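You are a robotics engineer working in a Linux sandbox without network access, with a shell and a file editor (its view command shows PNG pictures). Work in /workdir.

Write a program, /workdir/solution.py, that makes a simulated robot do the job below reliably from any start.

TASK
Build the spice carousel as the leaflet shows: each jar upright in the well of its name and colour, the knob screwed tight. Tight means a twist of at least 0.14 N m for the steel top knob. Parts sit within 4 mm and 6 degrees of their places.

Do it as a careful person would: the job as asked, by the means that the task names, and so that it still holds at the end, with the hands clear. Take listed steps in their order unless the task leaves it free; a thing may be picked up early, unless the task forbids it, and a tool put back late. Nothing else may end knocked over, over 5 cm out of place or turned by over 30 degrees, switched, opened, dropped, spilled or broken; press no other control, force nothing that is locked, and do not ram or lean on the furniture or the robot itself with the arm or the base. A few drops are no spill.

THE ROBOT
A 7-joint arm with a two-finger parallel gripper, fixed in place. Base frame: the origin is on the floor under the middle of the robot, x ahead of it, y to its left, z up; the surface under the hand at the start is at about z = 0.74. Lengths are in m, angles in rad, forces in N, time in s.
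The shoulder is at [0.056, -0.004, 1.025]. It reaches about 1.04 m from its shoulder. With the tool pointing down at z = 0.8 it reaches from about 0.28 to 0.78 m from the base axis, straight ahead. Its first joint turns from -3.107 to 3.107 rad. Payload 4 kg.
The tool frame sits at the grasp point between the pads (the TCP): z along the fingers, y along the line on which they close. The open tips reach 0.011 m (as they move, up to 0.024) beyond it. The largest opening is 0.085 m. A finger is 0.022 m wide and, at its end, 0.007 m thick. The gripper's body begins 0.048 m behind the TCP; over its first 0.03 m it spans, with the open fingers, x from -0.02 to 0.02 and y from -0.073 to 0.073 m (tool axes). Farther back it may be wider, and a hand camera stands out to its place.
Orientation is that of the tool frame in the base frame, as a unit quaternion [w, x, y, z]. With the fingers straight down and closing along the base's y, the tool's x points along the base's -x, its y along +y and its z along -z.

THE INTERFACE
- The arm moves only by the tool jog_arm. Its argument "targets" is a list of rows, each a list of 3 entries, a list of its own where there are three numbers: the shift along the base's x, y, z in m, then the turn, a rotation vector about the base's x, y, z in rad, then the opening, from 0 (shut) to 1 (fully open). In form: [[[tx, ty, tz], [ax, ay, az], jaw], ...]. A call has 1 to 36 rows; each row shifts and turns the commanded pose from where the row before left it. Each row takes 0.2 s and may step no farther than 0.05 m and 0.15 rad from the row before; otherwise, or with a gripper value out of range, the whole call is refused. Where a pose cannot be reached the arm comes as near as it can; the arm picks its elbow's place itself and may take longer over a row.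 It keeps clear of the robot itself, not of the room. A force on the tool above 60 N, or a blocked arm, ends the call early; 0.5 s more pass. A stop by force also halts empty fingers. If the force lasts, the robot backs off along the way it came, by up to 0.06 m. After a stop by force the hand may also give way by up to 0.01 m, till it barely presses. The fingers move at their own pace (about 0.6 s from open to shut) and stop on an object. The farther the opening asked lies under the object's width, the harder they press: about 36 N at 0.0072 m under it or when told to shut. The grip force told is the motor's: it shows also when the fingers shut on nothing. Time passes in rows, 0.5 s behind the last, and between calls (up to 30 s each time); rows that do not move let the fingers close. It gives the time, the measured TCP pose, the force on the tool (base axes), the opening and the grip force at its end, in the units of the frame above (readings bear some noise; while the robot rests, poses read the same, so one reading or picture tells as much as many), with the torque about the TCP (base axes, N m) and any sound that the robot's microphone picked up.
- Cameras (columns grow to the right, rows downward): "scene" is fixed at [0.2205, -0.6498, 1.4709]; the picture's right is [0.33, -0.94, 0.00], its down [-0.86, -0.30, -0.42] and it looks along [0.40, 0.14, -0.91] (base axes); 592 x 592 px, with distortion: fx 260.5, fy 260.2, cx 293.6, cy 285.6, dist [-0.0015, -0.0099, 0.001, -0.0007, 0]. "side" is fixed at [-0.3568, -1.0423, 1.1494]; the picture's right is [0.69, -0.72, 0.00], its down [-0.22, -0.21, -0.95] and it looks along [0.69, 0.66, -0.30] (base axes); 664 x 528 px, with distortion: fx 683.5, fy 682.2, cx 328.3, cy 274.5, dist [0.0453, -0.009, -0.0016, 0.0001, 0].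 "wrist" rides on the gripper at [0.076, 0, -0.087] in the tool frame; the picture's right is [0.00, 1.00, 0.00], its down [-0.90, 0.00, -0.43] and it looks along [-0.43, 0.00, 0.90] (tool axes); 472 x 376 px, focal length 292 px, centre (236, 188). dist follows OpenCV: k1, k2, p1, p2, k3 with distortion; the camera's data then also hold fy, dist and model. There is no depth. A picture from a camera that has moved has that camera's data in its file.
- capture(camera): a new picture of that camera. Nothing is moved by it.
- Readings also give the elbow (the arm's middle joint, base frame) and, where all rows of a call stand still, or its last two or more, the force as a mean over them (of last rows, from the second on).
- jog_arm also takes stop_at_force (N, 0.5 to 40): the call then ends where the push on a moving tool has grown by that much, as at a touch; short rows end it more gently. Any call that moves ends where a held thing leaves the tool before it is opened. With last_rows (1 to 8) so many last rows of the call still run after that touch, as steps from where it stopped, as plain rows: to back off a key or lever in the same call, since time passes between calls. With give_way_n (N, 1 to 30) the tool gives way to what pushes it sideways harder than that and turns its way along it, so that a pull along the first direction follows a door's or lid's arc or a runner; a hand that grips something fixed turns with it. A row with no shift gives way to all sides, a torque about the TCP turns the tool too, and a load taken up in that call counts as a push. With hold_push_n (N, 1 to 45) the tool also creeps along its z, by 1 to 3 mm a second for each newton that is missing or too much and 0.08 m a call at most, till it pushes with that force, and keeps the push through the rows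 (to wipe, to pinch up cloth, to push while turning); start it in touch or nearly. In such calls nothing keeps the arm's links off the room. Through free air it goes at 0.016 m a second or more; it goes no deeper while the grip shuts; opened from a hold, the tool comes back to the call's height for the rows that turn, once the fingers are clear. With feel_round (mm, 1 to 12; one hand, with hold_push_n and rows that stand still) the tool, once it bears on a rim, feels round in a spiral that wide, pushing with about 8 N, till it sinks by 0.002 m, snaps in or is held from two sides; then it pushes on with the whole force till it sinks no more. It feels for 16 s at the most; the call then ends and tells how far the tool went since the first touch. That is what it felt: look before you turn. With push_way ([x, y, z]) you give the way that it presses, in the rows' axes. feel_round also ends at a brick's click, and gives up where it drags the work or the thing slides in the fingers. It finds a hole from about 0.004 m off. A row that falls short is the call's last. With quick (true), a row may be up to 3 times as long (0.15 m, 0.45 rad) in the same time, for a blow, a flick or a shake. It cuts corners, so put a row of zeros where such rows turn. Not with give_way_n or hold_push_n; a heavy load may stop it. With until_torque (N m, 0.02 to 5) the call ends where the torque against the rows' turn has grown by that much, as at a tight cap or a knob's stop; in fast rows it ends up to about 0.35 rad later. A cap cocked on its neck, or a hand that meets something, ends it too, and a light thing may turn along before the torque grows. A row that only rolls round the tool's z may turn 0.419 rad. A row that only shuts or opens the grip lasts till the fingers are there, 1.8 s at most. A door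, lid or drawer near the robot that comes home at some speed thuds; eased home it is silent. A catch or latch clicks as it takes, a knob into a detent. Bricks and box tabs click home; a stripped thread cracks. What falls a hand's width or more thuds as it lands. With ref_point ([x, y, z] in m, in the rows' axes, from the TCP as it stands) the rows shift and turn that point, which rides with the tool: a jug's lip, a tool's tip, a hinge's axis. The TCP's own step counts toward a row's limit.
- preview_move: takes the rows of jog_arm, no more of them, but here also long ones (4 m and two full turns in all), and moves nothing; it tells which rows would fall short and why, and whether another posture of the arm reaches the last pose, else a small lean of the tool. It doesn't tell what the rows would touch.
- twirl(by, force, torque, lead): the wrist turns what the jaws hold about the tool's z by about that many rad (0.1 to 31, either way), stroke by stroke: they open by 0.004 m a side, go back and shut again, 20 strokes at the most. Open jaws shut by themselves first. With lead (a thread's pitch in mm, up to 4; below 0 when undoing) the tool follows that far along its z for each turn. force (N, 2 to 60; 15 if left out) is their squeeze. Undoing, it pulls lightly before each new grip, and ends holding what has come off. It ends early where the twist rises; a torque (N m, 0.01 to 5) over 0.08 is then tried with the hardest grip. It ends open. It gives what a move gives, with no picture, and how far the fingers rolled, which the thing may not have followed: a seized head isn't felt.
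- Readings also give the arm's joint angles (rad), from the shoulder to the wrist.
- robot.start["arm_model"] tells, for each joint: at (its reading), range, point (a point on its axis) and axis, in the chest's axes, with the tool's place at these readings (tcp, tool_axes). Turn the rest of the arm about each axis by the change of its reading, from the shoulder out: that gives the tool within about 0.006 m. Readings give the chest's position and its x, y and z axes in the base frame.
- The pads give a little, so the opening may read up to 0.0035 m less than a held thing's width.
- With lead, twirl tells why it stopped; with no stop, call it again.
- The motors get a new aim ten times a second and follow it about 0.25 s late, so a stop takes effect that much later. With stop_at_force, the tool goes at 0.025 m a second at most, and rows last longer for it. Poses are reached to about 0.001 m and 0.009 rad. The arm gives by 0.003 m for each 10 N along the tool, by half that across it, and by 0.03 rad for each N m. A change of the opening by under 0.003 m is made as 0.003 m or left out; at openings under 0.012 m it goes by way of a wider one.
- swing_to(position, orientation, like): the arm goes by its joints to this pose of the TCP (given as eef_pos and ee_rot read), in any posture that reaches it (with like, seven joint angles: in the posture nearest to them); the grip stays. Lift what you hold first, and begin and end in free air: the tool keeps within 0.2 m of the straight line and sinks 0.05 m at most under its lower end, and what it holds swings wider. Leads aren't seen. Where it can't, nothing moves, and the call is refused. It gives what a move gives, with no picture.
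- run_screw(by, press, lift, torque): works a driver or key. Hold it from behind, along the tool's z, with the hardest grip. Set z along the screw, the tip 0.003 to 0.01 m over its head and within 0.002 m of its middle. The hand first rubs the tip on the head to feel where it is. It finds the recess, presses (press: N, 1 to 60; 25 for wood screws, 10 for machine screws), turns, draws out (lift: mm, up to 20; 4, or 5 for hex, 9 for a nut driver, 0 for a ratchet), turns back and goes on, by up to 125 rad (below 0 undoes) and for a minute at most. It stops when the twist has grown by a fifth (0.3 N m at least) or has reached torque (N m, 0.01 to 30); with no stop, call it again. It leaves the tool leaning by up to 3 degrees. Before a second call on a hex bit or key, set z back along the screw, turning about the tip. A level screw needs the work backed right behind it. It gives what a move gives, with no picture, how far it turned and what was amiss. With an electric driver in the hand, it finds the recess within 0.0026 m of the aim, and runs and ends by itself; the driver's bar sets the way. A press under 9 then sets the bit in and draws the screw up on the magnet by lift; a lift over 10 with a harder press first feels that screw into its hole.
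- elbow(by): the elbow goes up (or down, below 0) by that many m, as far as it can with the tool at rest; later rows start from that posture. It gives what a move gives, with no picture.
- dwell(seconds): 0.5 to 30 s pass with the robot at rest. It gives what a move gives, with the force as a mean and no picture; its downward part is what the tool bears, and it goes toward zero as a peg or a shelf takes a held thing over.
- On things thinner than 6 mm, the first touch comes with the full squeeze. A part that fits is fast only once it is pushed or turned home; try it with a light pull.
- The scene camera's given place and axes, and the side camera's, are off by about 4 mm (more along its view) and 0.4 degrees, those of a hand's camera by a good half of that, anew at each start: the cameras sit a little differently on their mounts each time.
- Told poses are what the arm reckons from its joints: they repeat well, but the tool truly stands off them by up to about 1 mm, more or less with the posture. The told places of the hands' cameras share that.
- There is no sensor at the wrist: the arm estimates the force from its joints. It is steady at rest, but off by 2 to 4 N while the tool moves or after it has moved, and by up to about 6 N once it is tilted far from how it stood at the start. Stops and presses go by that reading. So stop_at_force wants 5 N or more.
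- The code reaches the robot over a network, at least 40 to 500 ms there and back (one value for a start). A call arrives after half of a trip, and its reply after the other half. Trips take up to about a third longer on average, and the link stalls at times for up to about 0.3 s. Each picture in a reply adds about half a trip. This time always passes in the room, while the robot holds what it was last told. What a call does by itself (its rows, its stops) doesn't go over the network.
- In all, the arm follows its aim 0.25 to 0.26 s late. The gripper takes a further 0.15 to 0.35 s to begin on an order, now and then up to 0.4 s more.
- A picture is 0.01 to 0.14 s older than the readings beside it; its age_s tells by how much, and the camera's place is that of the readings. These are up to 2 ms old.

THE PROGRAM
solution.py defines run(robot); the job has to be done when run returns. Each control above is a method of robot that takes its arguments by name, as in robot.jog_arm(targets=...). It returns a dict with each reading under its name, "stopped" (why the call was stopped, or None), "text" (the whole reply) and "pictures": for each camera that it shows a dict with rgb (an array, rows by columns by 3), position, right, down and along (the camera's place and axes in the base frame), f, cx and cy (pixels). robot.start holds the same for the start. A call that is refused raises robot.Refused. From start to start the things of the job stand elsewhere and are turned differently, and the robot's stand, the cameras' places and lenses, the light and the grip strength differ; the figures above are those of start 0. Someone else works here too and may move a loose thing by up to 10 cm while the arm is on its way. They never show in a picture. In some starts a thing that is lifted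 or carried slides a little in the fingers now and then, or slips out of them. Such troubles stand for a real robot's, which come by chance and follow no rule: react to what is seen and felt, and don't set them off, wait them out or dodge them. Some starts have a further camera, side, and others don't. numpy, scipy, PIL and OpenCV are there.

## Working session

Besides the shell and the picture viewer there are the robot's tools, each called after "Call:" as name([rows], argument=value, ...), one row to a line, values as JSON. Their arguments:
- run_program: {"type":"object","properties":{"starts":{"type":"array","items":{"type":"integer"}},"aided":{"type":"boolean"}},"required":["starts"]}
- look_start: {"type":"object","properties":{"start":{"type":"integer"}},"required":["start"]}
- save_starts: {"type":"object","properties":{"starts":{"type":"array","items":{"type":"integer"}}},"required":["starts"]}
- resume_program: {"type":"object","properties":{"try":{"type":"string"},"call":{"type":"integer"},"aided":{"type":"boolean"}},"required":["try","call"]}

Start 0 reads:
time: 0.0
eef_pos: [0.3486, -0.2993, 1.0153]
ee_rot: [0.0, 0.0, 1.0, 0.0]
wrist_force: [0.0, 0.0, 0.0]
ft_torque: [0.0, 0.0, 0.0]
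finger_gap: 0.0852
gripper_force: 0.0
joint angles: [-0.799, 0.286, 0.009, 1.62, -0.003, 1.236, -2.332]
elbow: [0.1391, -0.0891, 1.4281]
chest position: [0.0001, 0.0001, 1.0247]
chest axes: [[1.0, 0.0, 0.0], [0.0, 1.0, 0.0], [0.0, 0.0, 1.0]]
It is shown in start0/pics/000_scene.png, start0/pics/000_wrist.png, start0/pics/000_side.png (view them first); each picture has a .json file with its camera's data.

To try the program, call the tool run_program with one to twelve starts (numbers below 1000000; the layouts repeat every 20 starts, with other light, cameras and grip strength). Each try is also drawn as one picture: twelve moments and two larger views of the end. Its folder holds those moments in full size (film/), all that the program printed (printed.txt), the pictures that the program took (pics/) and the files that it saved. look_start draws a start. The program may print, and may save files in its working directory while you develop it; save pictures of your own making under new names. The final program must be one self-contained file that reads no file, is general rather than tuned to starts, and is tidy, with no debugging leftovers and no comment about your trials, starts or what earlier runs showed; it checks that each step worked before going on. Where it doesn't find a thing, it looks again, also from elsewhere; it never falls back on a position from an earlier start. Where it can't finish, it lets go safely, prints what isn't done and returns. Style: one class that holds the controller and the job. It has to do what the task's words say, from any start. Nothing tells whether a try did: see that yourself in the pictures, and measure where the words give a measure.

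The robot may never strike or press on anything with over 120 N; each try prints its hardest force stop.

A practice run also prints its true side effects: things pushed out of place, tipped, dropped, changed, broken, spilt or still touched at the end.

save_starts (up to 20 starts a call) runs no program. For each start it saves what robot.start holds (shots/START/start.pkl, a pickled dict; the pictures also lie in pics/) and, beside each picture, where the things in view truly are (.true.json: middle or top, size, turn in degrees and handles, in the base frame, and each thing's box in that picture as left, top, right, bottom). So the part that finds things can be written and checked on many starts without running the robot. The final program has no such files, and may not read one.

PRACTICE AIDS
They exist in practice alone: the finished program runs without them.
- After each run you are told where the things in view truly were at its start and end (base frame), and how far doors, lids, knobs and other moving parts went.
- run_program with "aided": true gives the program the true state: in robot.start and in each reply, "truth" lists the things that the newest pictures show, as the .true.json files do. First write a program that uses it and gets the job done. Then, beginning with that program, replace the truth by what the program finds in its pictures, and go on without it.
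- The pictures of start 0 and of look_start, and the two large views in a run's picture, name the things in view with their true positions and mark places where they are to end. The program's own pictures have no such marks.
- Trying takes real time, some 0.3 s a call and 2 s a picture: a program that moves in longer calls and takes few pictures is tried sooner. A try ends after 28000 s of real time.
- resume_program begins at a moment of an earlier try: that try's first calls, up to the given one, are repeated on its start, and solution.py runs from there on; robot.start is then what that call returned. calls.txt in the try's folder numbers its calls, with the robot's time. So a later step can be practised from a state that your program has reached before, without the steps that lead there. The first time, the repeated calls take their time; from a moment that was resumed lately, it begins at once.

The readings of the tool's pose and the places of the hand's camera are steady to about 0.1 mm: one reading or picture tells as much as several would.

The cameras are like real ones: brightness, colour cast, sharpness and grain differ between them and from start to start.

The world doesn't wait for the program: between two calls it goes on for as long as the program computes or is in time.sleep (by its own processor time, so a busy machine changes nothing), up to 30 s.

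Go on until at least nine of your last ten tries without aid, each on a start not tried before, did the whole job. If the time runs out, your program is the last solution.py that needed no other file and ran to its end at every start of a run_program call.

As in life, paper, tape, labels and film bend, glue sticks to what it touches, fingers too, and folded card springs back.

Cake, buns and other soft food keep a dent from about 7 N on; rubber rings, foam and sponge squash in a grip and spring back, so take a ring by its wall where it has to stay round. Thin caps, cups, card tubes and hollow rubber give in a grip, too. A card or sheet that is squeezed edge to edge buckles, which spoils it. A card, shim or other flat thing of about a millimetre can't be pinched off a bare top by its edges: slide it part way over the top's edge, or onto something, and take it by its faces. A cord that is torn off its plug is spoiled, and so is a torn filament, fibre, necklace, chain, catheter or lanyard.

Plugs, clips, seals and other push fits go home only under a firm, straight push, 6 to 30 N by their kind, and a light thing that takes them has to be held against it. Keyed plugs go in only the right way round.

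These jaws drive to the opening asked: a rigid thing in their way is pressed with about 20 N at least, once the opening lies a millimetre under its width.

```bash
cd /workdir && ls -laR . | head -50 && for f in start0/pics/*.json; do echo $f; cat $f; echo; done
```

```text
.:
total 16
drwxr-xr-x  4 agent agent 4096 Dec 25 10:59 .
drwxr-xr-x 22 root  root  4096 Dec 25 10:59 ..
drwxr-xr-x  2 agent agent 4096 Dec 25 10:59 pics
drwxr-xr-x  3 agent agent 4096 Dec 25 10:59 start0

./pics:
total 8
drwxr-xr-x 2 agent agent 4096 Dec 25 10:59 .
drwxr-xr-x 4 agent agent 4096 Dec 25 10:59 ..

./start0:
total 12
drwxr-xr-x 3 agent agent 4096 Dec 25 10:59 .
drwxr-xr-x 4 agent agent 4096 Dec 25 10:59 ..
drwxr-xr-x 2 agent agent 4096 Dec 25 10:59 pics

./start0/pics:
total 1252
drwxr-xr-x 2 agent agent   4096 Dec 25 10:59 .
drwxr-xr-x 3 agent agent   4096 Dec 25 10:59 ..
-rw-r--r-- 1 agent agent    276 Jan  1  1970 000_scene.json
-rw-r--r-- 1 agent agent 500571 Jan  1  1970 000_scene.png
-rw-r--r-- 1 agent agent    278 Jan  1  1970 000_side.json
-rw-r--r-- 1 agent agent 497454 Jan  1  1970 000_side.png
-rw-r--r-- 1 agent agent    195 Jan  1  1970 000_wrist.json
-rw-r--r-- 1 agent agent 256521 Jan  1  1970 000_wrist.png
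start0/pics/000_scene.json
{"position": [0.2205, -0.6498, 1.4709], "right": [0.327, -0.945, 0.0], "down": [-0.8578, -0.2968, -0.4197], "along": [0.3966, 0.1372, -0.9077], "f": 260.5, "cx": 293.6, "cy": 285.6, "fy": 260.2, "dist": [-0.0015, -0.0099, 0.001, -0.0007, 0], "model": "radial", "age_s": 0.088}
start0/pics/000_side.json
{"position": [-0.3568, -1.0423, 1.1494], "right": [0.6902, -0.7236, 0.0], "down": [-0.2177, -0.2077, -0.9537], "along": [0.6901, 0.6582, -0.3009], "f": 683.5, "cx": 328.3, "cy": 274.5, "fy": 682.2, "dist": [0.0453, -0.009, -0.0016, 0.0001, 0], "model": "radial", "age_s": 0.076}
start0/pics/000_wrist.json
{"position": [0.273, -0.2996, 1.1037], "right": [0.0002, 1.0, 0.0003], "down": [0.9033, -0.0004, 0.4291], "along": [0.4291, 0.0003, -0.9033], "f": 292.0, "cx": 236.0, "cy": 188.0, "age_s": 0.104}
```

View /workdir/start0/pics/000_scene.png

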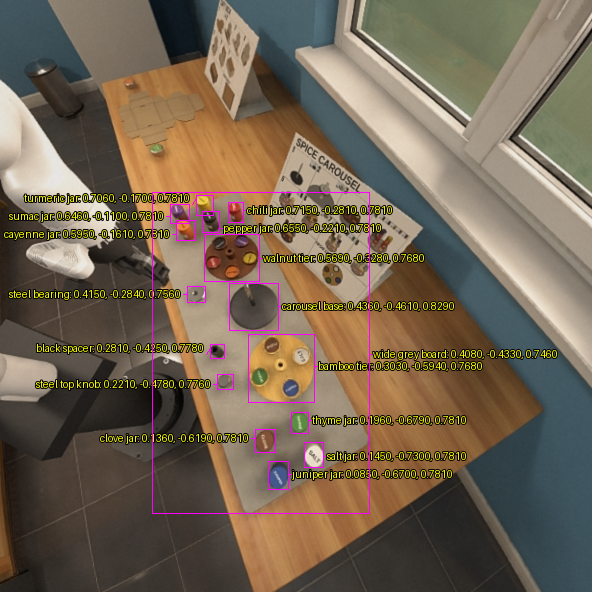

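View /workdir/start0/pics/000_wrist.png

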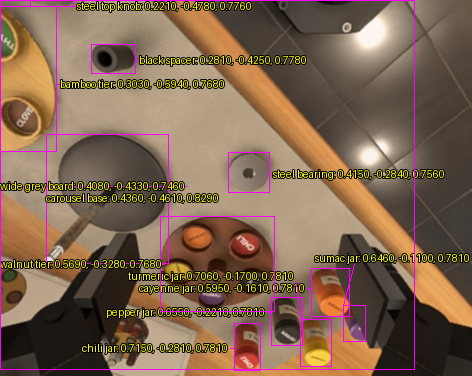

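View /workdir/start0/pics/000_side.png

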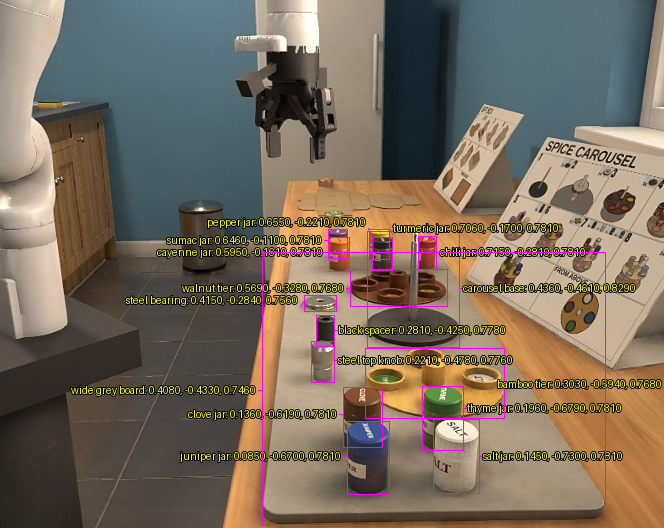

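Call:
save_starts(starts=[0,1,2,3,4,5,6,7,8,9,10,11,12,13,14,15,16,17,18,19])

```text
shots/0: start.pkl, pics/000_scene.true.json, pics/000_wrist.true.json, pics/000_side.true.json
shots/1: start.pkl, pics/000_scene.true.json, pics/000_wrist.true.json, pics/000_side.true.json
shots/2: start.pkl, pics/000_scene.true.json, pics/000_wrist.true.json, pics/000_side.true.json
shots/3: start.pkl, pics/000_scene.true.json, pics/000_wrist.true.json, pics/000_side.true.json
shots/4: start.pkl, pics/000_scene.true.json, pics/000_wrist.true.json, pics/000_side.true.json
shots/5: start.pkl, pics/000_scene.true.json, pics/000_wrist.true.json, pics/000_side.true.json
shots/6: start.pkl, pics/000_scene.true.json, pics/000_wrist.true.json, pics/000_side.true.json
shots/7: start.pkl, pics/000_scene.true.json, pics/000_wrist.true.json, pics/000_side.true.json
shots/8: start.pkl, pics/000_scene.true.json, pics/000_wrist.true.json, pics/000_side.true.json
shots/9: start.pkl, pics/000_scene.true.json, pics/000_wrist.true.json, pics/000_side.true.json
shots/10: start.pkl, pics/000_scene.true.json, pics/000_wrist.true.json, pics/000_side.true.json
shots/11: start.pkl, pics/000_scene.true.json, pics/000_wrist.true.json, pics/000_side.true.json
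shots/12: start.pkl, pics/000_scene.true.json, pics/000_wrist.true.json, pics/000_side.true.json
shots/13: start.pkl, pics/000_scene.true.json, pics/000_wrist.true.json, pics/000_side.true.json
shots/14: start.pkl, pics/000_scene.true.json, pics/000_wrist.true.json, pics/000_side.true.json
shots/15: start.pkl, pics/000_scene.true.json, pics/000_wrist.true.json, pics/000_side.true.json
shots/16: start.pkl, pics/000_scene.true.json, pics/000_wrist.true.json, pics/000_side.true.json
shots/17: start.pkl, pics/000_scene.true.json, pics/000_wrist.true.json, pics/000_side.true.json
shots/18: start.pkl, pics/000_scene.true.json, pics/000_wrist.true.json, pics/000_side.true.json
shots/19: start.pkl, pics/000_scene.true.json, pics/000_wrist.true.json, pics/000_side.true.json
```

```bash
cd /workdir && ls -R shots/0 && cat shots/0/pics/000_scene.true.json && python3 -c "
import pickle
s=pickle.load(open('shots/0/start.pkl','rb'))
for k,v in s.items():
    if k=='pictures':
        for c,p in v.items():
            print(c,{a:(b if a!='rgb' else b.shape) for a,b in p.items()})
    else: print(k,':',v)
"; nproc; free -g; python3 -c "import cv2,scipy,numpy;print(cv2.__version__,scipy.__version__,numpy.__version__)"; pip list 2>/dev/null | head -50
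```

```text
shots/0:
pics
start.pkl

shots/0/pics:
000_scene.json
000_scene.png
000_scene.true.json
000_side.json
000_side.png
000_side.true.json
000_wrist.json
000_wrist.png
000_wrist.true.json
{"time_s": 0.0, "things": [{"name": "carousel base", "centre": [0.436, -0.461, 0.829], "size": [0.14, 0.14, 0.153], "yaw": -135.0, "tilt": 0, "foot_top_z": [0.752, 0.905], "box": [229, 283, 278, 330]}, {"name": "steel bearing", "centre": [0.415, -0.284, 0.756], "size": [0.052, 0.052, 0.009], "yaw": -135.0, "tilt": 0, "foot_top_z": [0.752, 0.761], "box": [187, 286, 205, 302]}, {"name": "chili jar", "centre": [0.715, -0.281, 0.781], "size": [0.04, 0.04, 0.058], "yaw": -149.0, "tilt": 0, "foot_top_z": [0.752, 0.81], "box": [228, 202, 243, 222]}, {"name": "cayenne jar", "centre": [0.595, -0.161, 0.781], "size": [0.04, 0.04, 0.058], "yaw": -126.0, "tilt": 0, "foot_top_z": [0.752, 0.81], "box": [176, 220, 195, 240]}, {"name": "turmeric jar", "centre": [0.706, -0.17, 0.781], "size": [0.04, 0.04, 0.058], "yaw": -115.0, "tilt": 0, "foot_top_z": [0.752, 0.81], "box": [196, 195, 213, 215]}, {"name": "sumac jar", "centre": [0.646, -0.11, 0.781], "size": [0.04, 0.04, 0.058], "yaw": -141.0, "tilt": 0, "foot_top_z": [0.752, 0.81], "box": [170, 204, 189, 223]}, {"name": "pepper jar", "centre": [0.655, -0.221, 0.781], "size": [0.04, 0.04, 0.058], "yaw": -132.0, "tilt": 0, "foot_top_z": [0.752, 0.81], "box": [202, 211, 219, 232]}, {"name": "walnut tier", "centre": [0.569, -0.328, 0.768], "size": [0.172, 0.172, 0.032], "yaw": -135.0, "tilt": 0, "foot_top_z": [0.752, 0.784], "box": [204, 234, 259, 281]}, {"name": "thyme jar", "centre": [0.196, -0.679, 0.781], "size": [0.04, 0.04, 0.058], "yaw": -149.0, "tilt": 0, "foot_top_z": [0.752, 0.81], "box": [291, 412, 308, 433]}, {"name": "juniper jar", "centre":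 [0.085, -0.67, 0.781], "size": [0.04, 0.04, 0.058], "yaw": -126.0, "tilt": 0, "foot_top_z": [0.752, 0.81], "box": [268, 461, 288, 489]}, {"name": "salt jar", "centre": [0.145, -0.73, 0.781], "size": [0.04, 0.04, 0.058], "yaw": -115.0, "tilt": 0, "foot_top_z": [0.752, 0.81], "box": [304, 442, 323, 467]}, {"name": "clove jar", "centre": [0.136, -0.619, 0.781], "size": [0.04, 0.04, 0.058], "yaw": -141.0, "tilt": 0, "foot_top_z": [0.752, 0.81], "box": [255, 429, 275, 452]}, {"name": "bamboo tier", "centre": [0.303, -0.594, 0.768], "size": [0.172, 0.172, 0.032], "yaw": -135.0, "tilt": 0, "foot_top_z": [0.752, 0.784], "box": [248, 334, 314, 402]}, {"name": "black spacer", "centre": [0.281, -0.425, 0.778], "size": [0.025, 0.025, 0.052], "yaw": -135.0, "tilt": 0, "foot_top_z": [0.752, 0.804], "box": [210, 344, 224, 358]}, {"name": "steel top knob", "centre": [0.221, -0.478, 0.776], "size": [0.03, 0.03, 0.048], "yaw": -135.0, "tilt": 0, "foot_top_z": [0.752, 0.8], "box": [217, 374, 233, 389]}, {"name": "wide grey board", "centre": [0.408, -0.433, 0.746], "size": [0.88, 0.32, 0.012], "yaw": -135.0, "tilt": 0, "foot_top_z": [0.74, 0.752], "box": [152, 192, 369, 513]}]}stopped : None
text : time: 0.0
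eef_pos: [0.3486, -0.2993, 1.0153]
ee_rot: [0.0, 0.0, 1.0, 0.0]
wrist_force: [0.0, 0.0, 0.0]
ft_torque: [0.0, 0.0, 0.0]
finger_gap: 0.0852
gripper_force: 0.0
joint angles: [-0.799, 0.286, 0.009, 1.62, -0.003, 1.236, -2.332]
elbow: [0.1391, -0.0891, 1.4281]
chest position: [0.0001, 0.0001, 1.0247]
chest axes: [[1.0, 0.0, 0.0], [0.0, 1.0, 0.0], [0.0, 0.0, 1.0]]
time : 0.0
eef_pos : [0.3486, -0.2993, 1.0153]
ee_rot : [0.0, 0.0, 1.0, 0.0]
wrist_force : [0.0, 0.0, 0.0]
ft_torque : [0.0, 0.0, 0.0]
finger_gap : 0.0852
gripper_force : 0.0
joint angles : [-0.799, 0.286, 0.009, 1.62, -0.003, 1.236, -2.332]
elbow : [0.1391, -0.0891, 1.4281]
chest position : [0.0001, 0.0001, 1.0247]
chest axes : [[1.0, 0.0, 0.0], [0.0, 1.0, 0.0], [0.0, 0.0, 1.0]]
scene {'position': array([ 0.2205, -0.6498,  1.4709]), 'right': array([ 0.327, -0.945,  0.   ]), 'down': array([-0.8578, -0.2968, -0.4197]), 'along': array([ 0.3966,  0.1372, -0.9077]), 'f': 260.5, 'cx': 293.6, 'cy': 285.6, 'fy': 260.2, 'dist': array([-0.0015, -0.0099,  0.001 , -0.0007,  0.    ]), 'model': 'radial', 'age_s': 0.088, 'rgb': (592, 592, 3)}
wrist {'position': array([ 0.273 , -0.2996,  1.1037]), 'right': array([2.e-04, 1.e+00, 3.e-04]), 'down': array([ 9.033e-01, -4.000e-04,  4.291e-01]), 'along': array([ 4.291e-01,  3.000e-04, -9.033e-01]), 'f': 292.0, 'cx': 236.0, 'cy': 188.0, 'age_s': 0.104, 'rgb': (376, 472, 3)}
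side {'position': array([-0.3568, -1.0423,  1.1494]), 'right': array([ 0.6902, -0.7236,  0.    ]), 'down': array([-0.2177, -0.2077, -0.9537]), 'along': array([ 0.6901,  0.6582, -0.3009]), 'f': 683.5, 'cx': 328.3, 'cy': 274.5, 'fy': 682.2, 'dist': array([ 0.0453, -0.009 , -0.0016,  0.0001,  0.    ]), 'model': 'radial', 'age_s': 0.076, 'rgb': (528, 664, 3)}
arm_model : {'at': [-0.79988, 0.28711, 0.00908, 1.61914, -0.00297, 1.23569, -2.33176], 'range': [[-3.05433, 3.05433], [-2.19911, 2.19911], [-3.05433, 3.05433], [0.03491, 2.53073], [-3.05433, 3.05433], [-2.04204, 2.04204], [-3.05433, 3.05433]], 'point': [[0.06, 0.0, -0.1284], [0.0561, -0.0037, 0.0], [0.0931, -0.0509, 0.2018], [0.1392, -0.0892, 0.4035], [0.2796, -0.2273, 0.3349], [0.3487, -0.2996, 0.3], [0.3489, -0.2994, 0.1326]], 'axis': [[0.0, 0.0, 1.0], [0.7173, 0.6968, 0.0], [-0.1973, 0.2031, -0.9591], [0.7233, 0.6906, -0.0025], [-0.6515, 0.6835, 0.3292], [0.724, 0.6898, 0.0003], [-0.0001, -0.0004, 1.0]], 'slides': [False, False, False, False, False, False, False], 'tcp': [0.3489, -0.2993, -0.0095], 'tool_axes': [[-1.0, -0.0002, -0.0001], [-0.0002, 1.0, 0.0004], [0.0001, 0.0004, -1.0]]}
2
               total        used        free      shared  buff/cache   available
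Mem:               3           0           3           0           0           3
Swap:              0           0           0
4.12.0 1.16.1 2.3.5
```

```bash
cd /workdir && python3 -c "
import json,pickle,numpy as np
for s in range(20):
    st=pickle.load(open(f'shots/{s}/start.pkl','rb'))
    print('==',s,st['eef_pos'],st['ee_rot'],st['chest position'],list(st['pictures']),[ (p['rgb'].shape,p['f']) for p in st['pictures'].values()], st['pictures']['scene']['position'])
    th={}
    for c in ['scene','wrist','side']:
        try:
            for t in json.load(open(f'shots/{s}/pics/000_{c}.true.json'))['things']: th[t['name']]=t
        except Exception as e: pass
    for n,t in th.items(): print('   ',n,t['centre'],t['size'],t['yaw'], t['foot_top_z'])
" > layouts.txt; head -120 layouts.txt; grep == layouts.txt
```

```text
== 0 [0.3486, -0.2993, 1.0153] [0.0, 0.0, 1.0, 0.0] [0.0001, 0.0001, 1.0247] ['scene', 'wrist', 'side'] [((592, 592, 3), 260.5), ((376, 472, 3), 292.0), ((528, 664, 3), 683.5)] [ 0.2205 -0.6498  1.4709]
    carousel base [0.436, -0.461, 0.829] [0.14, 0.14, 0.153] -135.0 [0.752, 0.905]
    steel bearing [0.415, -0.284, 0.756] [0.052, 0.052, 0.009] -135.0 [0.752, 0.761]
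    chili jar [0.715, -0.281, 0.781] [0.04, 0.04, 0.058] -149.0 [0.752, 0.81]
    cayenne jar [0.595, -0.161, 0.781] [0.04, 0.04, 0.058] -126.0 [0.752, 0.81]
    turmeric jar [0.706, -0.17, 0.781] [0.04, 0.04, 0.058] -115.0 [0.752, 0.81]
    sumac jar [0.646, -0.11, 0.781] [0.04, 0.04, 0.058] -141.0 [0.752, 0.81]
    pepper jar [0.655, -0.221, 0.781] [0.04, 0.04, 0.058] -132.0 [0.752, 0.81]
    walnut tier [0.569, -0.328, 0.768] [0.172, 0.172, 0.032] -135.0 [0.752, 0.784]
    thyme jar [0.196, -0.679, 0.781] [0.04, 0.04, 0.058] -149.0 [0.752, 0.81]
    juniper jar [0.085, -0.67, 0.781] [0.04, 0.04, 0.058] -126.0 [0.752, 0.81]
    salt jar [0.145, -0.73, 0.781] [0.04, 0.04, 0.058] -115.0 [0.752, 0.81]
    clove jar [0.136, -0.619, 0.781] [0.04, 0.04, 0.058] -141.0 [0.752, 0.81]
    bamboo tier [0.303, -0.594, 0.768] [0.172, 0.172, 0.032] -135.0 [0.752, 0.784]
    black spacer [0.281, -0.425, 0.778] [0.025, 0.025, 0.052] -135.0 [0.752, 0.804]
    steel top knob [0.221, -0.478, 0.776] [0.03, 0.03, 0.048] -135.0 [0.752, 0.8]
    wide grey board [0.408, -0.433, 0.746] [0.88, 0.32, 0.012] -135.0 [0.74, 0.752]
== 1 [0.044, -0.3737, 1.1] [0.0, 0.0, 1.0, 0.0] [0.0, 0.0, 1.0249] ['scene', 'wrist', 'side'] [((592, 592, 3), 259.8), ((376, 472, 3), 292.0), ((528, 664, 3), 646.7)] [ 0.2199 -0.6498  1.4708]
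    carousel base [0.451, -0.451, 0.829] [0.14, 0.14, 0.153] -135.0 [0.752, 0.905]
    steel bearing [0.431, -0.274, 0.756] [0.052, 0.052, 0.009] -135.0 [0.752, 0.761]
    chili jar [0.73, -0.272, 0.781] [0.04, 0.04, 0.058] -149.0 [0.752, 0.81]
    cayenne jar [0.611, -0.151, 0.781] [0.04, 0.04, 0.058] -126.0 [0.752, 0.81]
    turmeric jar [0.722, -0.161, 0.781] [0.04, 0.04, 0.058] -115.0 [0.752, 0.81]
    sumac jar [0.662, -0.101, 0.781] [0.04, 0.04, 0.058] -141.0 [0.752, 0.81]
    pepper jar [0.67, -0.212, 0.781] [0.04, 0.04, 0.058] -132.0 [0.752, 0.81]
    walnut tier [0.585, -0.318, 0.768] [0.172, 0.172, 0.032] -135.0 [0.752, 0.784]
    thyme jar [0.211, -0.669, 0.781] [0.04, 0.04, 0.058] -149.0 [0.752, 0.81]
    juniper jar [0.1, -0.659, 0.781] [0.04, 0.04, 0.058] -126.0 [0.752, 0.81]
    salt jar [0.16, -0.719, 0.781] [0.04, 0.04, 0.058] -115.0 [0.752, 0.81]
    clove jar [0.151, -0.608, 0.781] [0.04, 0.04, 0.058] -141.0 [0.752, 0.81]
    bamboo tier [0.318, -0.583, 0.768] [0.172, 0.172, 0.032] -135.0 [0.752, 0.784]
    black spacer [0.296, -0.415, 0.778] [0.025, 0.025, 0.052] -135.0 [0.752, 0.804]
    steel top knob [0.236, -0.468, 0.776] [0.03, 0.03, 0.048] -135.0 [0.752, 0.8]
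== 2 [0.3634, -0.3009, 1.0404] [0.0, 0.001, 1.0, 0.0] [-0.0001, -0.0001, 1.0248] ['scene', 'wrist', 'side'] [((592, 592, 3), 257.3), ((376, 472, 3), 292.0), ((528, 664, 3), 611.2)] [ 0.0504 -0.6495  1.311 ]
    carousel base [0.447, -0.454, 0.829] [0.14, 0.14, 0.153] -136.0 [0.752, 0.905]
    steel bearing [0.429, -0.277, 0.756] [0.052, 0.052, 0.009] -136.0 [0.752, 0.761]
    chili jar [0.728, -0.279, 0.781] [0.04, 0.04, 0.058] -150.0 [0.752, 0.81]
    cayenne jar [0.61, -0.157, 0.781] [0.04, 0.04, 0.058] -127.0 [0.752, 0.81]
    turmeric jar [0.721, -0.168, 0.781] [0.04, 0.04, 0.058] -116.0 [0.752, 0.81]
    sumac jar [0.662, -0.107, 0.781] [0.04, 0.04, 0.058] -142.0 [0.752, 0.81]
    pepper jar [0.669, -0.218, 0.781] [0.04, 0.04, 0.058] -133.0 [0.752, 0.81]
    walnut tier [0.582, -0.324, 0.768] [0.172, 0.172, 0.032] -136.0 [0.752, 0.784]
    thyme jar [0.203, -0.669, 0.781] [0.04, 0.04, 0.058] -150.0 [0.752, 0.81]
    juniper jar [0.093, -0.658, 0.781] [0.04, 0.04, 0.058] -127.0 [0.752, 0.81]
    salt jar [0.152, -0.719, 0.781] [0.04, 0.04, 0.058] -116.0 [0.752, 0.81]
    clove jar [0.144, -0.607, 0.781] [0.04, 0.04, 0.058] -142.0 [0.752, 0.81]
    bamboo tier [0.312, -0.585, 0.768] [0.172, 0.172, 0.032] -136.0 [0.752, 0.784]
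    black spacer [0.292, -0.416, 0.778] [0.025, 0.025, 0.052] -136.0 [0.752, 0.804]
    steel top knob [0.231, -0.468, 0.776] [0.03, 0.03, 0.048] -136.0 [0.752, 0.8]
    wide grey board [0.419, -0.425, 0.746] [0.88, 0.32, 0.012] -136.0 [0.74, 0.752]
== 3 [0.4549, -0.0678, 1.0775] [0.0, 0.001, 1.0, 0.0] [0.0, -0.0002, 1.0247] ['scene', 'wrist', 'side'] [((592, 592, 3), 277.3), ((376, 472, 3), 292.0), ((528, 664, 3), 690.9)] [ 0.0507 -0.6497  1.4711]
    carousel base [0.442, -0.458, 0.829] [0.14, 0.14, 0.153] -134.0 [0.752, 0.905]
    steel bearing [0.417, -0.282, 0.756] [0.052, 0.052, 0.009] -134.0 [0.752, 0.761]
    chili jar [0.716, -0.272, 0.781] [0.04, 0.04, 0.058] -148.0 [0.752, 0.81]
    cayenne jar [0.593, -0.155, 0.781] [0.04, 0.04, 0.058] -125.0 [0.752, 0.81]
    turmeric jar [0.704, -0.161, 0.781] [0.04, 0.04, 0.058] -114.0 [0.752, 0.81]
    sumac jar [0.643, -0.103, 0.781] [0.04, 0.04, 0.058] -140.0 [0.752, 0.81]
    pepper jar [0.655, -0.213, 0.781] [0.04, 0.04, 0.058] -131.0 [0.752, 0.81]
    walnut tier [0.572, -0.322, 0.768] [0.172, 0.172, 0.032] -134.0 [0.752, 0.784]
    thyme jar [0.207, -0.682, 0.781] [0.04, 0.04, 0.058] -148.0 [0.752, 0.81]
    juniper jar [0.096, -0.675, 0.781] [0.04, 0.04, 0.058] -125.0 [0.752, 0.81]
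    salt jar [0.157, -0.734, 0.781] [0.04, 0.04, 0.058] -114.0 [0.752, 0.81]
    clove jar [0.146, -0.623, 0.781] [0.04, 0.04, 0.058] -140.0 [0.752, 0.81]
    bamboo tier [0.312, -0.594, 0.768] [0.172, 0.172, 0.032] -134.0 [0.752, 0.784]
    black spacer [0.285, -0.426, 0.778] [0.025, 0.025, 0.052] -134.0 [0.752, 0.804]
    steel top knob [0.227, -0.481, 0.776] [0.03, 0.03, 0.048] -134.0 [0.752, 0.8]
== 4 [0.4457, -0.1833, 1.0757] [0.0, -0.001, 1.0, -0.001] [0.0, 0.0001, 1.0248] ['scene', 'wrist', 'side'] [((592, 592, 3), 273.9), ((376, 472, 3), 292.0), ((528, 664, 3), 621.4)] [ 0.0502 -0.6494  1.471 ]
    carousel base [0.451, -0.426, 0.829] [0.14, 0.14, 0.153] -134.0 [0.752, 0.905]
    steel bearing [0.428, -0.249, 0.756] [0.052, 0.052, 0.009] -134.0 [0.752, 0.761]
    chili jar [0.728, -0.243, 0.781] [0.04, 0.04, 0.058] -148.0 [0.752, 0.81]
    cayenne jar [0.606, -0.124, 0.781] [0.04, 0.04, 0.058] -125.0 [0.752, 0.81]
    turmeric jar [0.718, -0.132, 0.781] [0.04, 0.04, 0.058] -114.0 [0.752, 0.81]
    sumac jar [0.657, -0.073, 0.781] [0.04, 0.04, 0.058] -140.0 [0.752, 0.81]
    pepper jar [0.667, -0.184, 0.781] [0.04, 0.04, 0.058] -131.0 [0.752, 0.81]
    walnut tier [0.583, -0.291, 0.768] [0.172, 0.172, 0.032] -134.0 [0.752, 0.784]
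    thyme jar [0.214, -0.647, 0.781] [0.04, 0.04, 0.058] -148.0 [0.752, 0.81]
    juniper jar [0.103, -0.639, 0.781] [0.04, 0.04, 0.058] -125.0 [0.752, 0.81]
    salt jar [0.164, -0.699, 0.781] [0.04, 0.04, 0.058] -114.0 [0.752, 0.81]
    clove jar [0.154, -0.588, 0.781] [0.04, 0.04, 0.058] -140.0 [0.752, 0.81]
    bamboo tier [0.32, -0.56, 0.768] [0.172, 0.172, 0.032] -134.0 [0.752, 0.784]
    black spacer [0.296, -0.392, 0.778] [0.025, 0.025, 0.052] -134.0 [0.752, 0.804]
    steel top knob [0.236, -0.446, 0.776] [0.03, 0.03, 0.048] -134.0 [0.752, 0.8]
    wide grey board [0.423, -0.398, 0.746] [0.88, 0.32, 0.012] -134.0 [0.74, 0.752]
== 5 [0.46, -0.0084, 1.0728] [0.001, 0.001, 1.0, 0.0] [-0.0002, 0.0001, 1.0247] ['scene', 'wrist', 'side'] [((592, 592, 3), 257.3), ((376, 472, 3), 292.0), ((528, 664, 3), 616.7)] [ 0.2205 -0.6496  1.471 ]
    carousel base [0.462, -0.446, 0.829] [0.14, 0.14, 0.153] -134.0 [0.752, 0.905]
    steel bearing [0.439, -0.27, 0.756] [0.052, 0.052, 0.009] -134.0 [0.752, 0.761]
    chili jar [0.738, -0.263, 0.781] [0.04, 0.04, 0.058] -148.0 [0.752, 0.81]
    cayenne jar [0.616, -0.144, 0.781] [0.04, 0.04, 0.058] -125.0 [0.752, 0.81]
    turmeric jar [0.728, -0.152, 0.781] [0.04, 0.04, 0.058] -114.0 [0.752, 0.81]
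    sumac jar [0.667, -0.093, 0.781] [0.04, 0.04, 0.058] -140.0 [0.752, 0.81]
    pepper jar [0.677, -0.204, 0.781] [0.04, 0.04, 0.058] -131.0 [0.752, 0.81]
    walnut tier [0.593, -0.312, 0.768] [0.172, 0.172, 0.032] -134.0 [0.752, 0.784]
    thyme jar [0.226, -0.668, 0.781] [0.04, 0.04, 0.058] -148.0 [0.752, 0.81]
    juniper jar [0.115, -0.661, 0.781] [0.04, 0.04, 0.058] -125.0 [0.752, 0.81]
    salt jar [0.176, -0.72, 0.781] [0.04, 0.04, 0.058] -114.0 [0.752, 0.81]
    clove jar [0.165, -0.609, 0.781] [0.04, 0.04, 0.058] -140.0 [0.752, 0.81]
    bamboo tier [0.331, -0.581, 0.768] [0.172, 0.172, 0.032] -134.0 [0.752, 0.784]
    black spacer [0.306, -0.413, 0.778] [0.025, 0.025, 0.052] -134.0 [0.752, 0.804]
    steel top knob [0.247, -0.467, 0.776] [0.03, 0.03, 0.048] -134.0 [0.752, 0.8]
== 6 [0.4187, -0.1239, 1.0959] [-0.001, -0.001, 1.0, 0.0] [0.0001, 0.0, 1.0248] ['scene', 'wrist', 'side'] [((592, 592, 3), 256.8), ((376, 472, 3), 292.0), ((528, 664, 3), 674.8)] [ 0.2203 -0.4997  1.4709]
    carousel base [0.454, -0.429, 0.829] [0.14, 0.14, 0.153] -136.0 [0.752, 0.905]
    steel bearing [0.436, -0.252, 0.756] [0.052, 0.052, 0.009] -136.0 [0.752, 0.761]
    chili jar [0.736, -0.255, 0.781] [0.04, 0.04, 0.058] -150.0 [0.752, 0.81]
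    cayenne jar [0.618, -0.132, 0.781] [0.04, 0.04, 0.058] -127.0 [0.752, 0.81]
    turmeric jar [0.729, -0.144, 0.781] [0.04, 0.04, 0.058] -116.0 [0.752, 0.81]
    sumac jar [0.67, -0.082, 0.781] [0.04, 0.04, 0.058] -142.0 [0.752, 0.81]
    pepper jar [0.677, -0.194, 0.781] [0.04, 0.04, 0.058] -133.0 [0.752, 0.81]
    walnut tier [0.589, -0.299, 0.768] [0.172, 0.172, 0.032] -136.0 [0.752, 0.784]
    thyme jar [0.21, -0.643, 0.781] [0.04, 0.04, 0.058] -150.0 [0.752, 0.81]
    juniper jar [0.099, -0.631, 0.781] [0.04, 0.04, 0.058] -127.0 [0.752, 0.81]
    salt jar [0.158, -0.693, 0.781] [0.04, 0.04, 0.058] -116.0 [0.752, 0.81]
    clove jar [0.151, -0.582, 0.781] [0.04, 0.04, 0.058] -142.0 [0.752, 0.81]
    bamboo tier [0.318, -0.559, 0.768] [0.172, 0.172, 0.032] -136.0 [0.752, 0.784]
    black spacer [0.299, -0.391, 0.778] [0.025, 0.025, 0.052] -136.0 [0.752, 0.804]
    steel top knob [0.238, -0.442, 0.776] [0.03, 0.03, 0.048] -136.0 [0.752, 0.8]
    wide grey board [0.426, -0.4, 0.746] [0.88, 0.32, 0.012] -136.0 [0.74, 0.752]
== 7 [0.2881, -0.3536, 1.0775] [0.0, 0.0, 1.0, 0.0] [0.0001, 0.0001, 1.0247] ['scene', 'wrist', 'side'] [((592, 592, 3), 292.8), ((376, 472, 3), 292.0), ((528, 664, 3), 690.1)] [ 0.22   -0.6496  1.4709]
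    carousel base [0.432, -0.46, 0.829] [0.14, 0.14, 0.153] -136.0 [0.752, 0.905]
    steel bearing [0.414, -0.283, 0.756] [0.052, 0.052, 0.009] -136.0 [0.752, 0.761]
    chili jar [0.714, -0.286, 0.781] [0.04, 0.04, 0.058] -150.0 [0.752, 0.81]
== 0 [0.3486, -0.2993, 1.0153] [0.0, 0.0, 1.0, 0.0] [0.0001, 0.0001, 1.0247] ['scene', 'wrist', 'side'] [((592, 592, 3), 260.5), ((376, 472, 3), 292.0), ((528, 664, 3), 683.5)] [ 0.2205 -0.6498  1.4709]
== 1 [0.044, -0.3737, 1.1] [0.0, 0.0, 1.0, 0.0] [0.0, 0.0, 1.0249] ['scene', 'wrist', 'side'] [((592, 592, 3), 259.8), ((376, 472, 3), 292.0), ((528, 664, 3), 646.7)] [ 0.2199 -0.6498  1.4708]
== 2 [0.3634, -0.3009, 1.0404] [0.0, 0.001, 1.0, 0.0] [-0.0001, -0.0001, 1.0248] ['scene', 'wrist', 'side'] [((592, 592, 3), 257.3), ((376, 472, 3), 292.0), ((528, 664, 3), 611.2)] [ 0.0504 -0.6495  1.311 ]
== 3 [0.4549, -0.0678, 1.0775] [0.0, 0.001, 1.0, 0.0] [0.0, -0.0002, 1.0247] ['scene', 'wrist', 'side'] [((592, 592, 3), 277.3), ((376, 472, 3), 292.0), ((528, 664, 3), 690.9)] [ 0.0507 -0.6497  1.4711]
== 4 [0.4457, -0.1833, 1.0757] [0.0, -0.001, 1.0, -0.001] [0.0, 0.0001, 1.0248] ['scene', 'wrist', 'side'] [((592, 592, 3), 273.9), ((376, 472, 3), 292.0), ((528, 664, 3), 621.4)] [ 0.0502 -0.6494  1.471 ]
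== 5 [0.46, -0.0084, 1.0728] [0.001, 0.001, 1.0, 0.0] [-0.0002, 0.0001, 1.0247] ['scene', 'wrist', 'side'] [((592, 592, 3), 257.3), ((376, 472, 3), 292.0), ((528, 664, 3), 616.7)] [ 0.2205 -0.6496  1.471 ]
== 6 [0.4187, -0.1239, 1.0959] [-0.001, -0.001, 1.0, 0.0] [0.0001, 0.0, 1.0248] ['scene', 'wrist', 'side'] [((592, 592, 3), 256.8), ((376, 472, 3), 292.0), ((528, 664, 3), 674.8)] [ 0.2203 -0.4997  1.4709]
== 7 [0.2881, -0.3536, 1.0775] [0.0, 0.0, 1.0, 0.0] [0.0001, 0.0001, 1.0247] ['scene', 'wrist', 'side'] [((592, 592, 3), 292.8), ((376, 472, 3), 292.0), ((528, 664, 3), 690.1)] [ 0.22   -0.6496  1.4709]
== 8 [0.3739, -0.2529, 1.022] [0.0, 0.0, 1.0, 0.0] [-0.0, -0.0001, 1.0245] ['scene', 'wrist', 'side'] [((592, 592, 3), 257.3), ((376, 472, 3), 292.0), ((528, 664, 3), 628.6)] [ 0.2201 -0.6495  1.3109]
== 9 [0.3474, -0.3009, 1.0388] [0.0, 0.0, 1.0, 0.0] [-0.0, -0.0001, 1.0248] ['scene', 'wrist', 'side'] [((592, 592, 3), 257.3), ((376, 472, 3), 292.0), ((528, 664, 3), 720.7)] [ 0.2202 -0.6497  1.3108]
== 10 [0.1594, -0.4312, 1.022] [0.0, 0.0, 1.0, 0.0] [-0.0001, -0.0, 1.0248] ['scene', 'wrist', 'side'] [((592, 592, 3), 285.8), ((376, 472, 3), 292.0), ((528, 664, 3), 720.7)] [ 0.22   -0.6495  1.3108]
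== 11 [0.488, -0.2388, 0.999] [0.001, 0.0, 1.0, 0.001] [-0.0001, 0.0001, 1.025] ['scene', 'wrist', 'side'] [((592, 592, 3), 257.3), ((376, 472, 3), 292.0), ((528, 664, 3), 621.7)] [ 0.2202 -0.6496  1.3109]
== 12 [0.5178, -0.1258, 0.9951] [0.0, 0.0, 1.0, 0.0] [0.0002, 0.0001, 1.0249] ['scene', 'wrist', 'side'] [((592, 592, 3), 273.8), ((376, 472, 3), 292.0), ((528, 664, 3), 682.1)] [ 0.2201 -0.6495  1.471 ]
== 13 [0.3687, -0.2744, 1.089] [-0.001, 0.0, 1.0, 0.001] [0.0, 0.0001, 1.0248] ['scene', 'wrist', 'side'] [((592, 592, 3), 267.3), ((376, 472, 3), 292.0), ((528, 664, 3), 720.7)] [ 0.2201 -0.6496  1.4709]
== 14 [0.4211, -0.1844, 1.0776] [0.0, 0.001, 1.0, 0.0] [-0.0002, -0.0, 1.0247] ['scene', 'wrist', 'side'] [((592, 592, 3), 269.5), ((376, 472, 3), 292.0), ((528, 664, 3), 720.7)] [ 0.2201 -0.6495  1.4709]
== 15 [0.412, -0.2342, 1.1047] [-0.002, 0.0, 1.0, -0.003] [-0.0001, 0.0001, 1.025] ['scene', 'wrist', 'side'] [((592, 592, 3), 270.2), ((376, 472, 3), 292.0), ((528, 664, 3), 709.2)] [ 0.2204 -0.6496  1.4709]
== 16 [0.1311, -0.4727, 1.008] [0.0, 0.0, 1.0, 0.0] [0.0, 0.0001, 1.0248] ['scene', 'wrist', 'side'] [((592, 592, 3), 260.1), ((376, 472, 3), 292.0), ((528, 664, 3), 720.7)] [ 0.4    -0.5     1.4708]
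== 17 [0.0185, -0.4301, 1.0091] [0.0, 0.0, 1.0, 0.001] [0.0001, 0.0001, 1.0248] ['scene', 'wrist', 'side'] [((592, 592, 3), 257.3), ((376, 472, 3), 292.0), ((528, 664, 3), 683.6)] [ 0.2198 -0.6497  1.3108]
== 18 [0.4695, -0.1196, 1.0611] [0.0, 0.0, 1.0, 0.0] [0.0002, 0.0, 1.0247] ['scene', 'wrist', 'side'] [((592, 592, 3), 261.8), ((376, 472, 3), 292.0), ((528, 664, 3), 696.2)] [ 0.2205 -0.5     1.4709]
== 19 [0.461, -0.2627, 1.0573] [0.0, 0.0, 1.0, 0.001] [0.0001, 0.0, 1.0251] ['scene', 'wrist', 'side'] [((592, 592, 3), 257.3), ((376, 472, 3), 292.0), ((528, 664, 3), 659.7)] [ 0.2203 -0.6495  1.3109]
```

```bash
cd /workdir && mkdir -p v && python3 -c "
import cv2,numpy as np
for g in range(4):
    ims=[]
    for s in range(g*6,min(20,g*6+6)):
        im=cv2.imread(f'shots/{s}/pics/000_scene.png'); im=cv2.resize(im,(600,600)); cv2.putText(im,str(s),(10,30),0,1,(0,255,0),2); ims.append(im)
    while len(ims)<6: ims.append(np.zeros_like(ims[0]))
    cv2.imwrite(f'v/sc{g}.png',np.vstack([np.hstack(ims[:3]),np.hstack(ims[3:])]))
im=cv2.imread('shots/0/pics/000_side.png')
cv2.imwrite('v/leaf0.png',cv2.resize(im[120:380,450:664],None,fx=4,fy=4,interpolation=cv2.INTER_CUBIC))
"
```

```text
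(no output)
```

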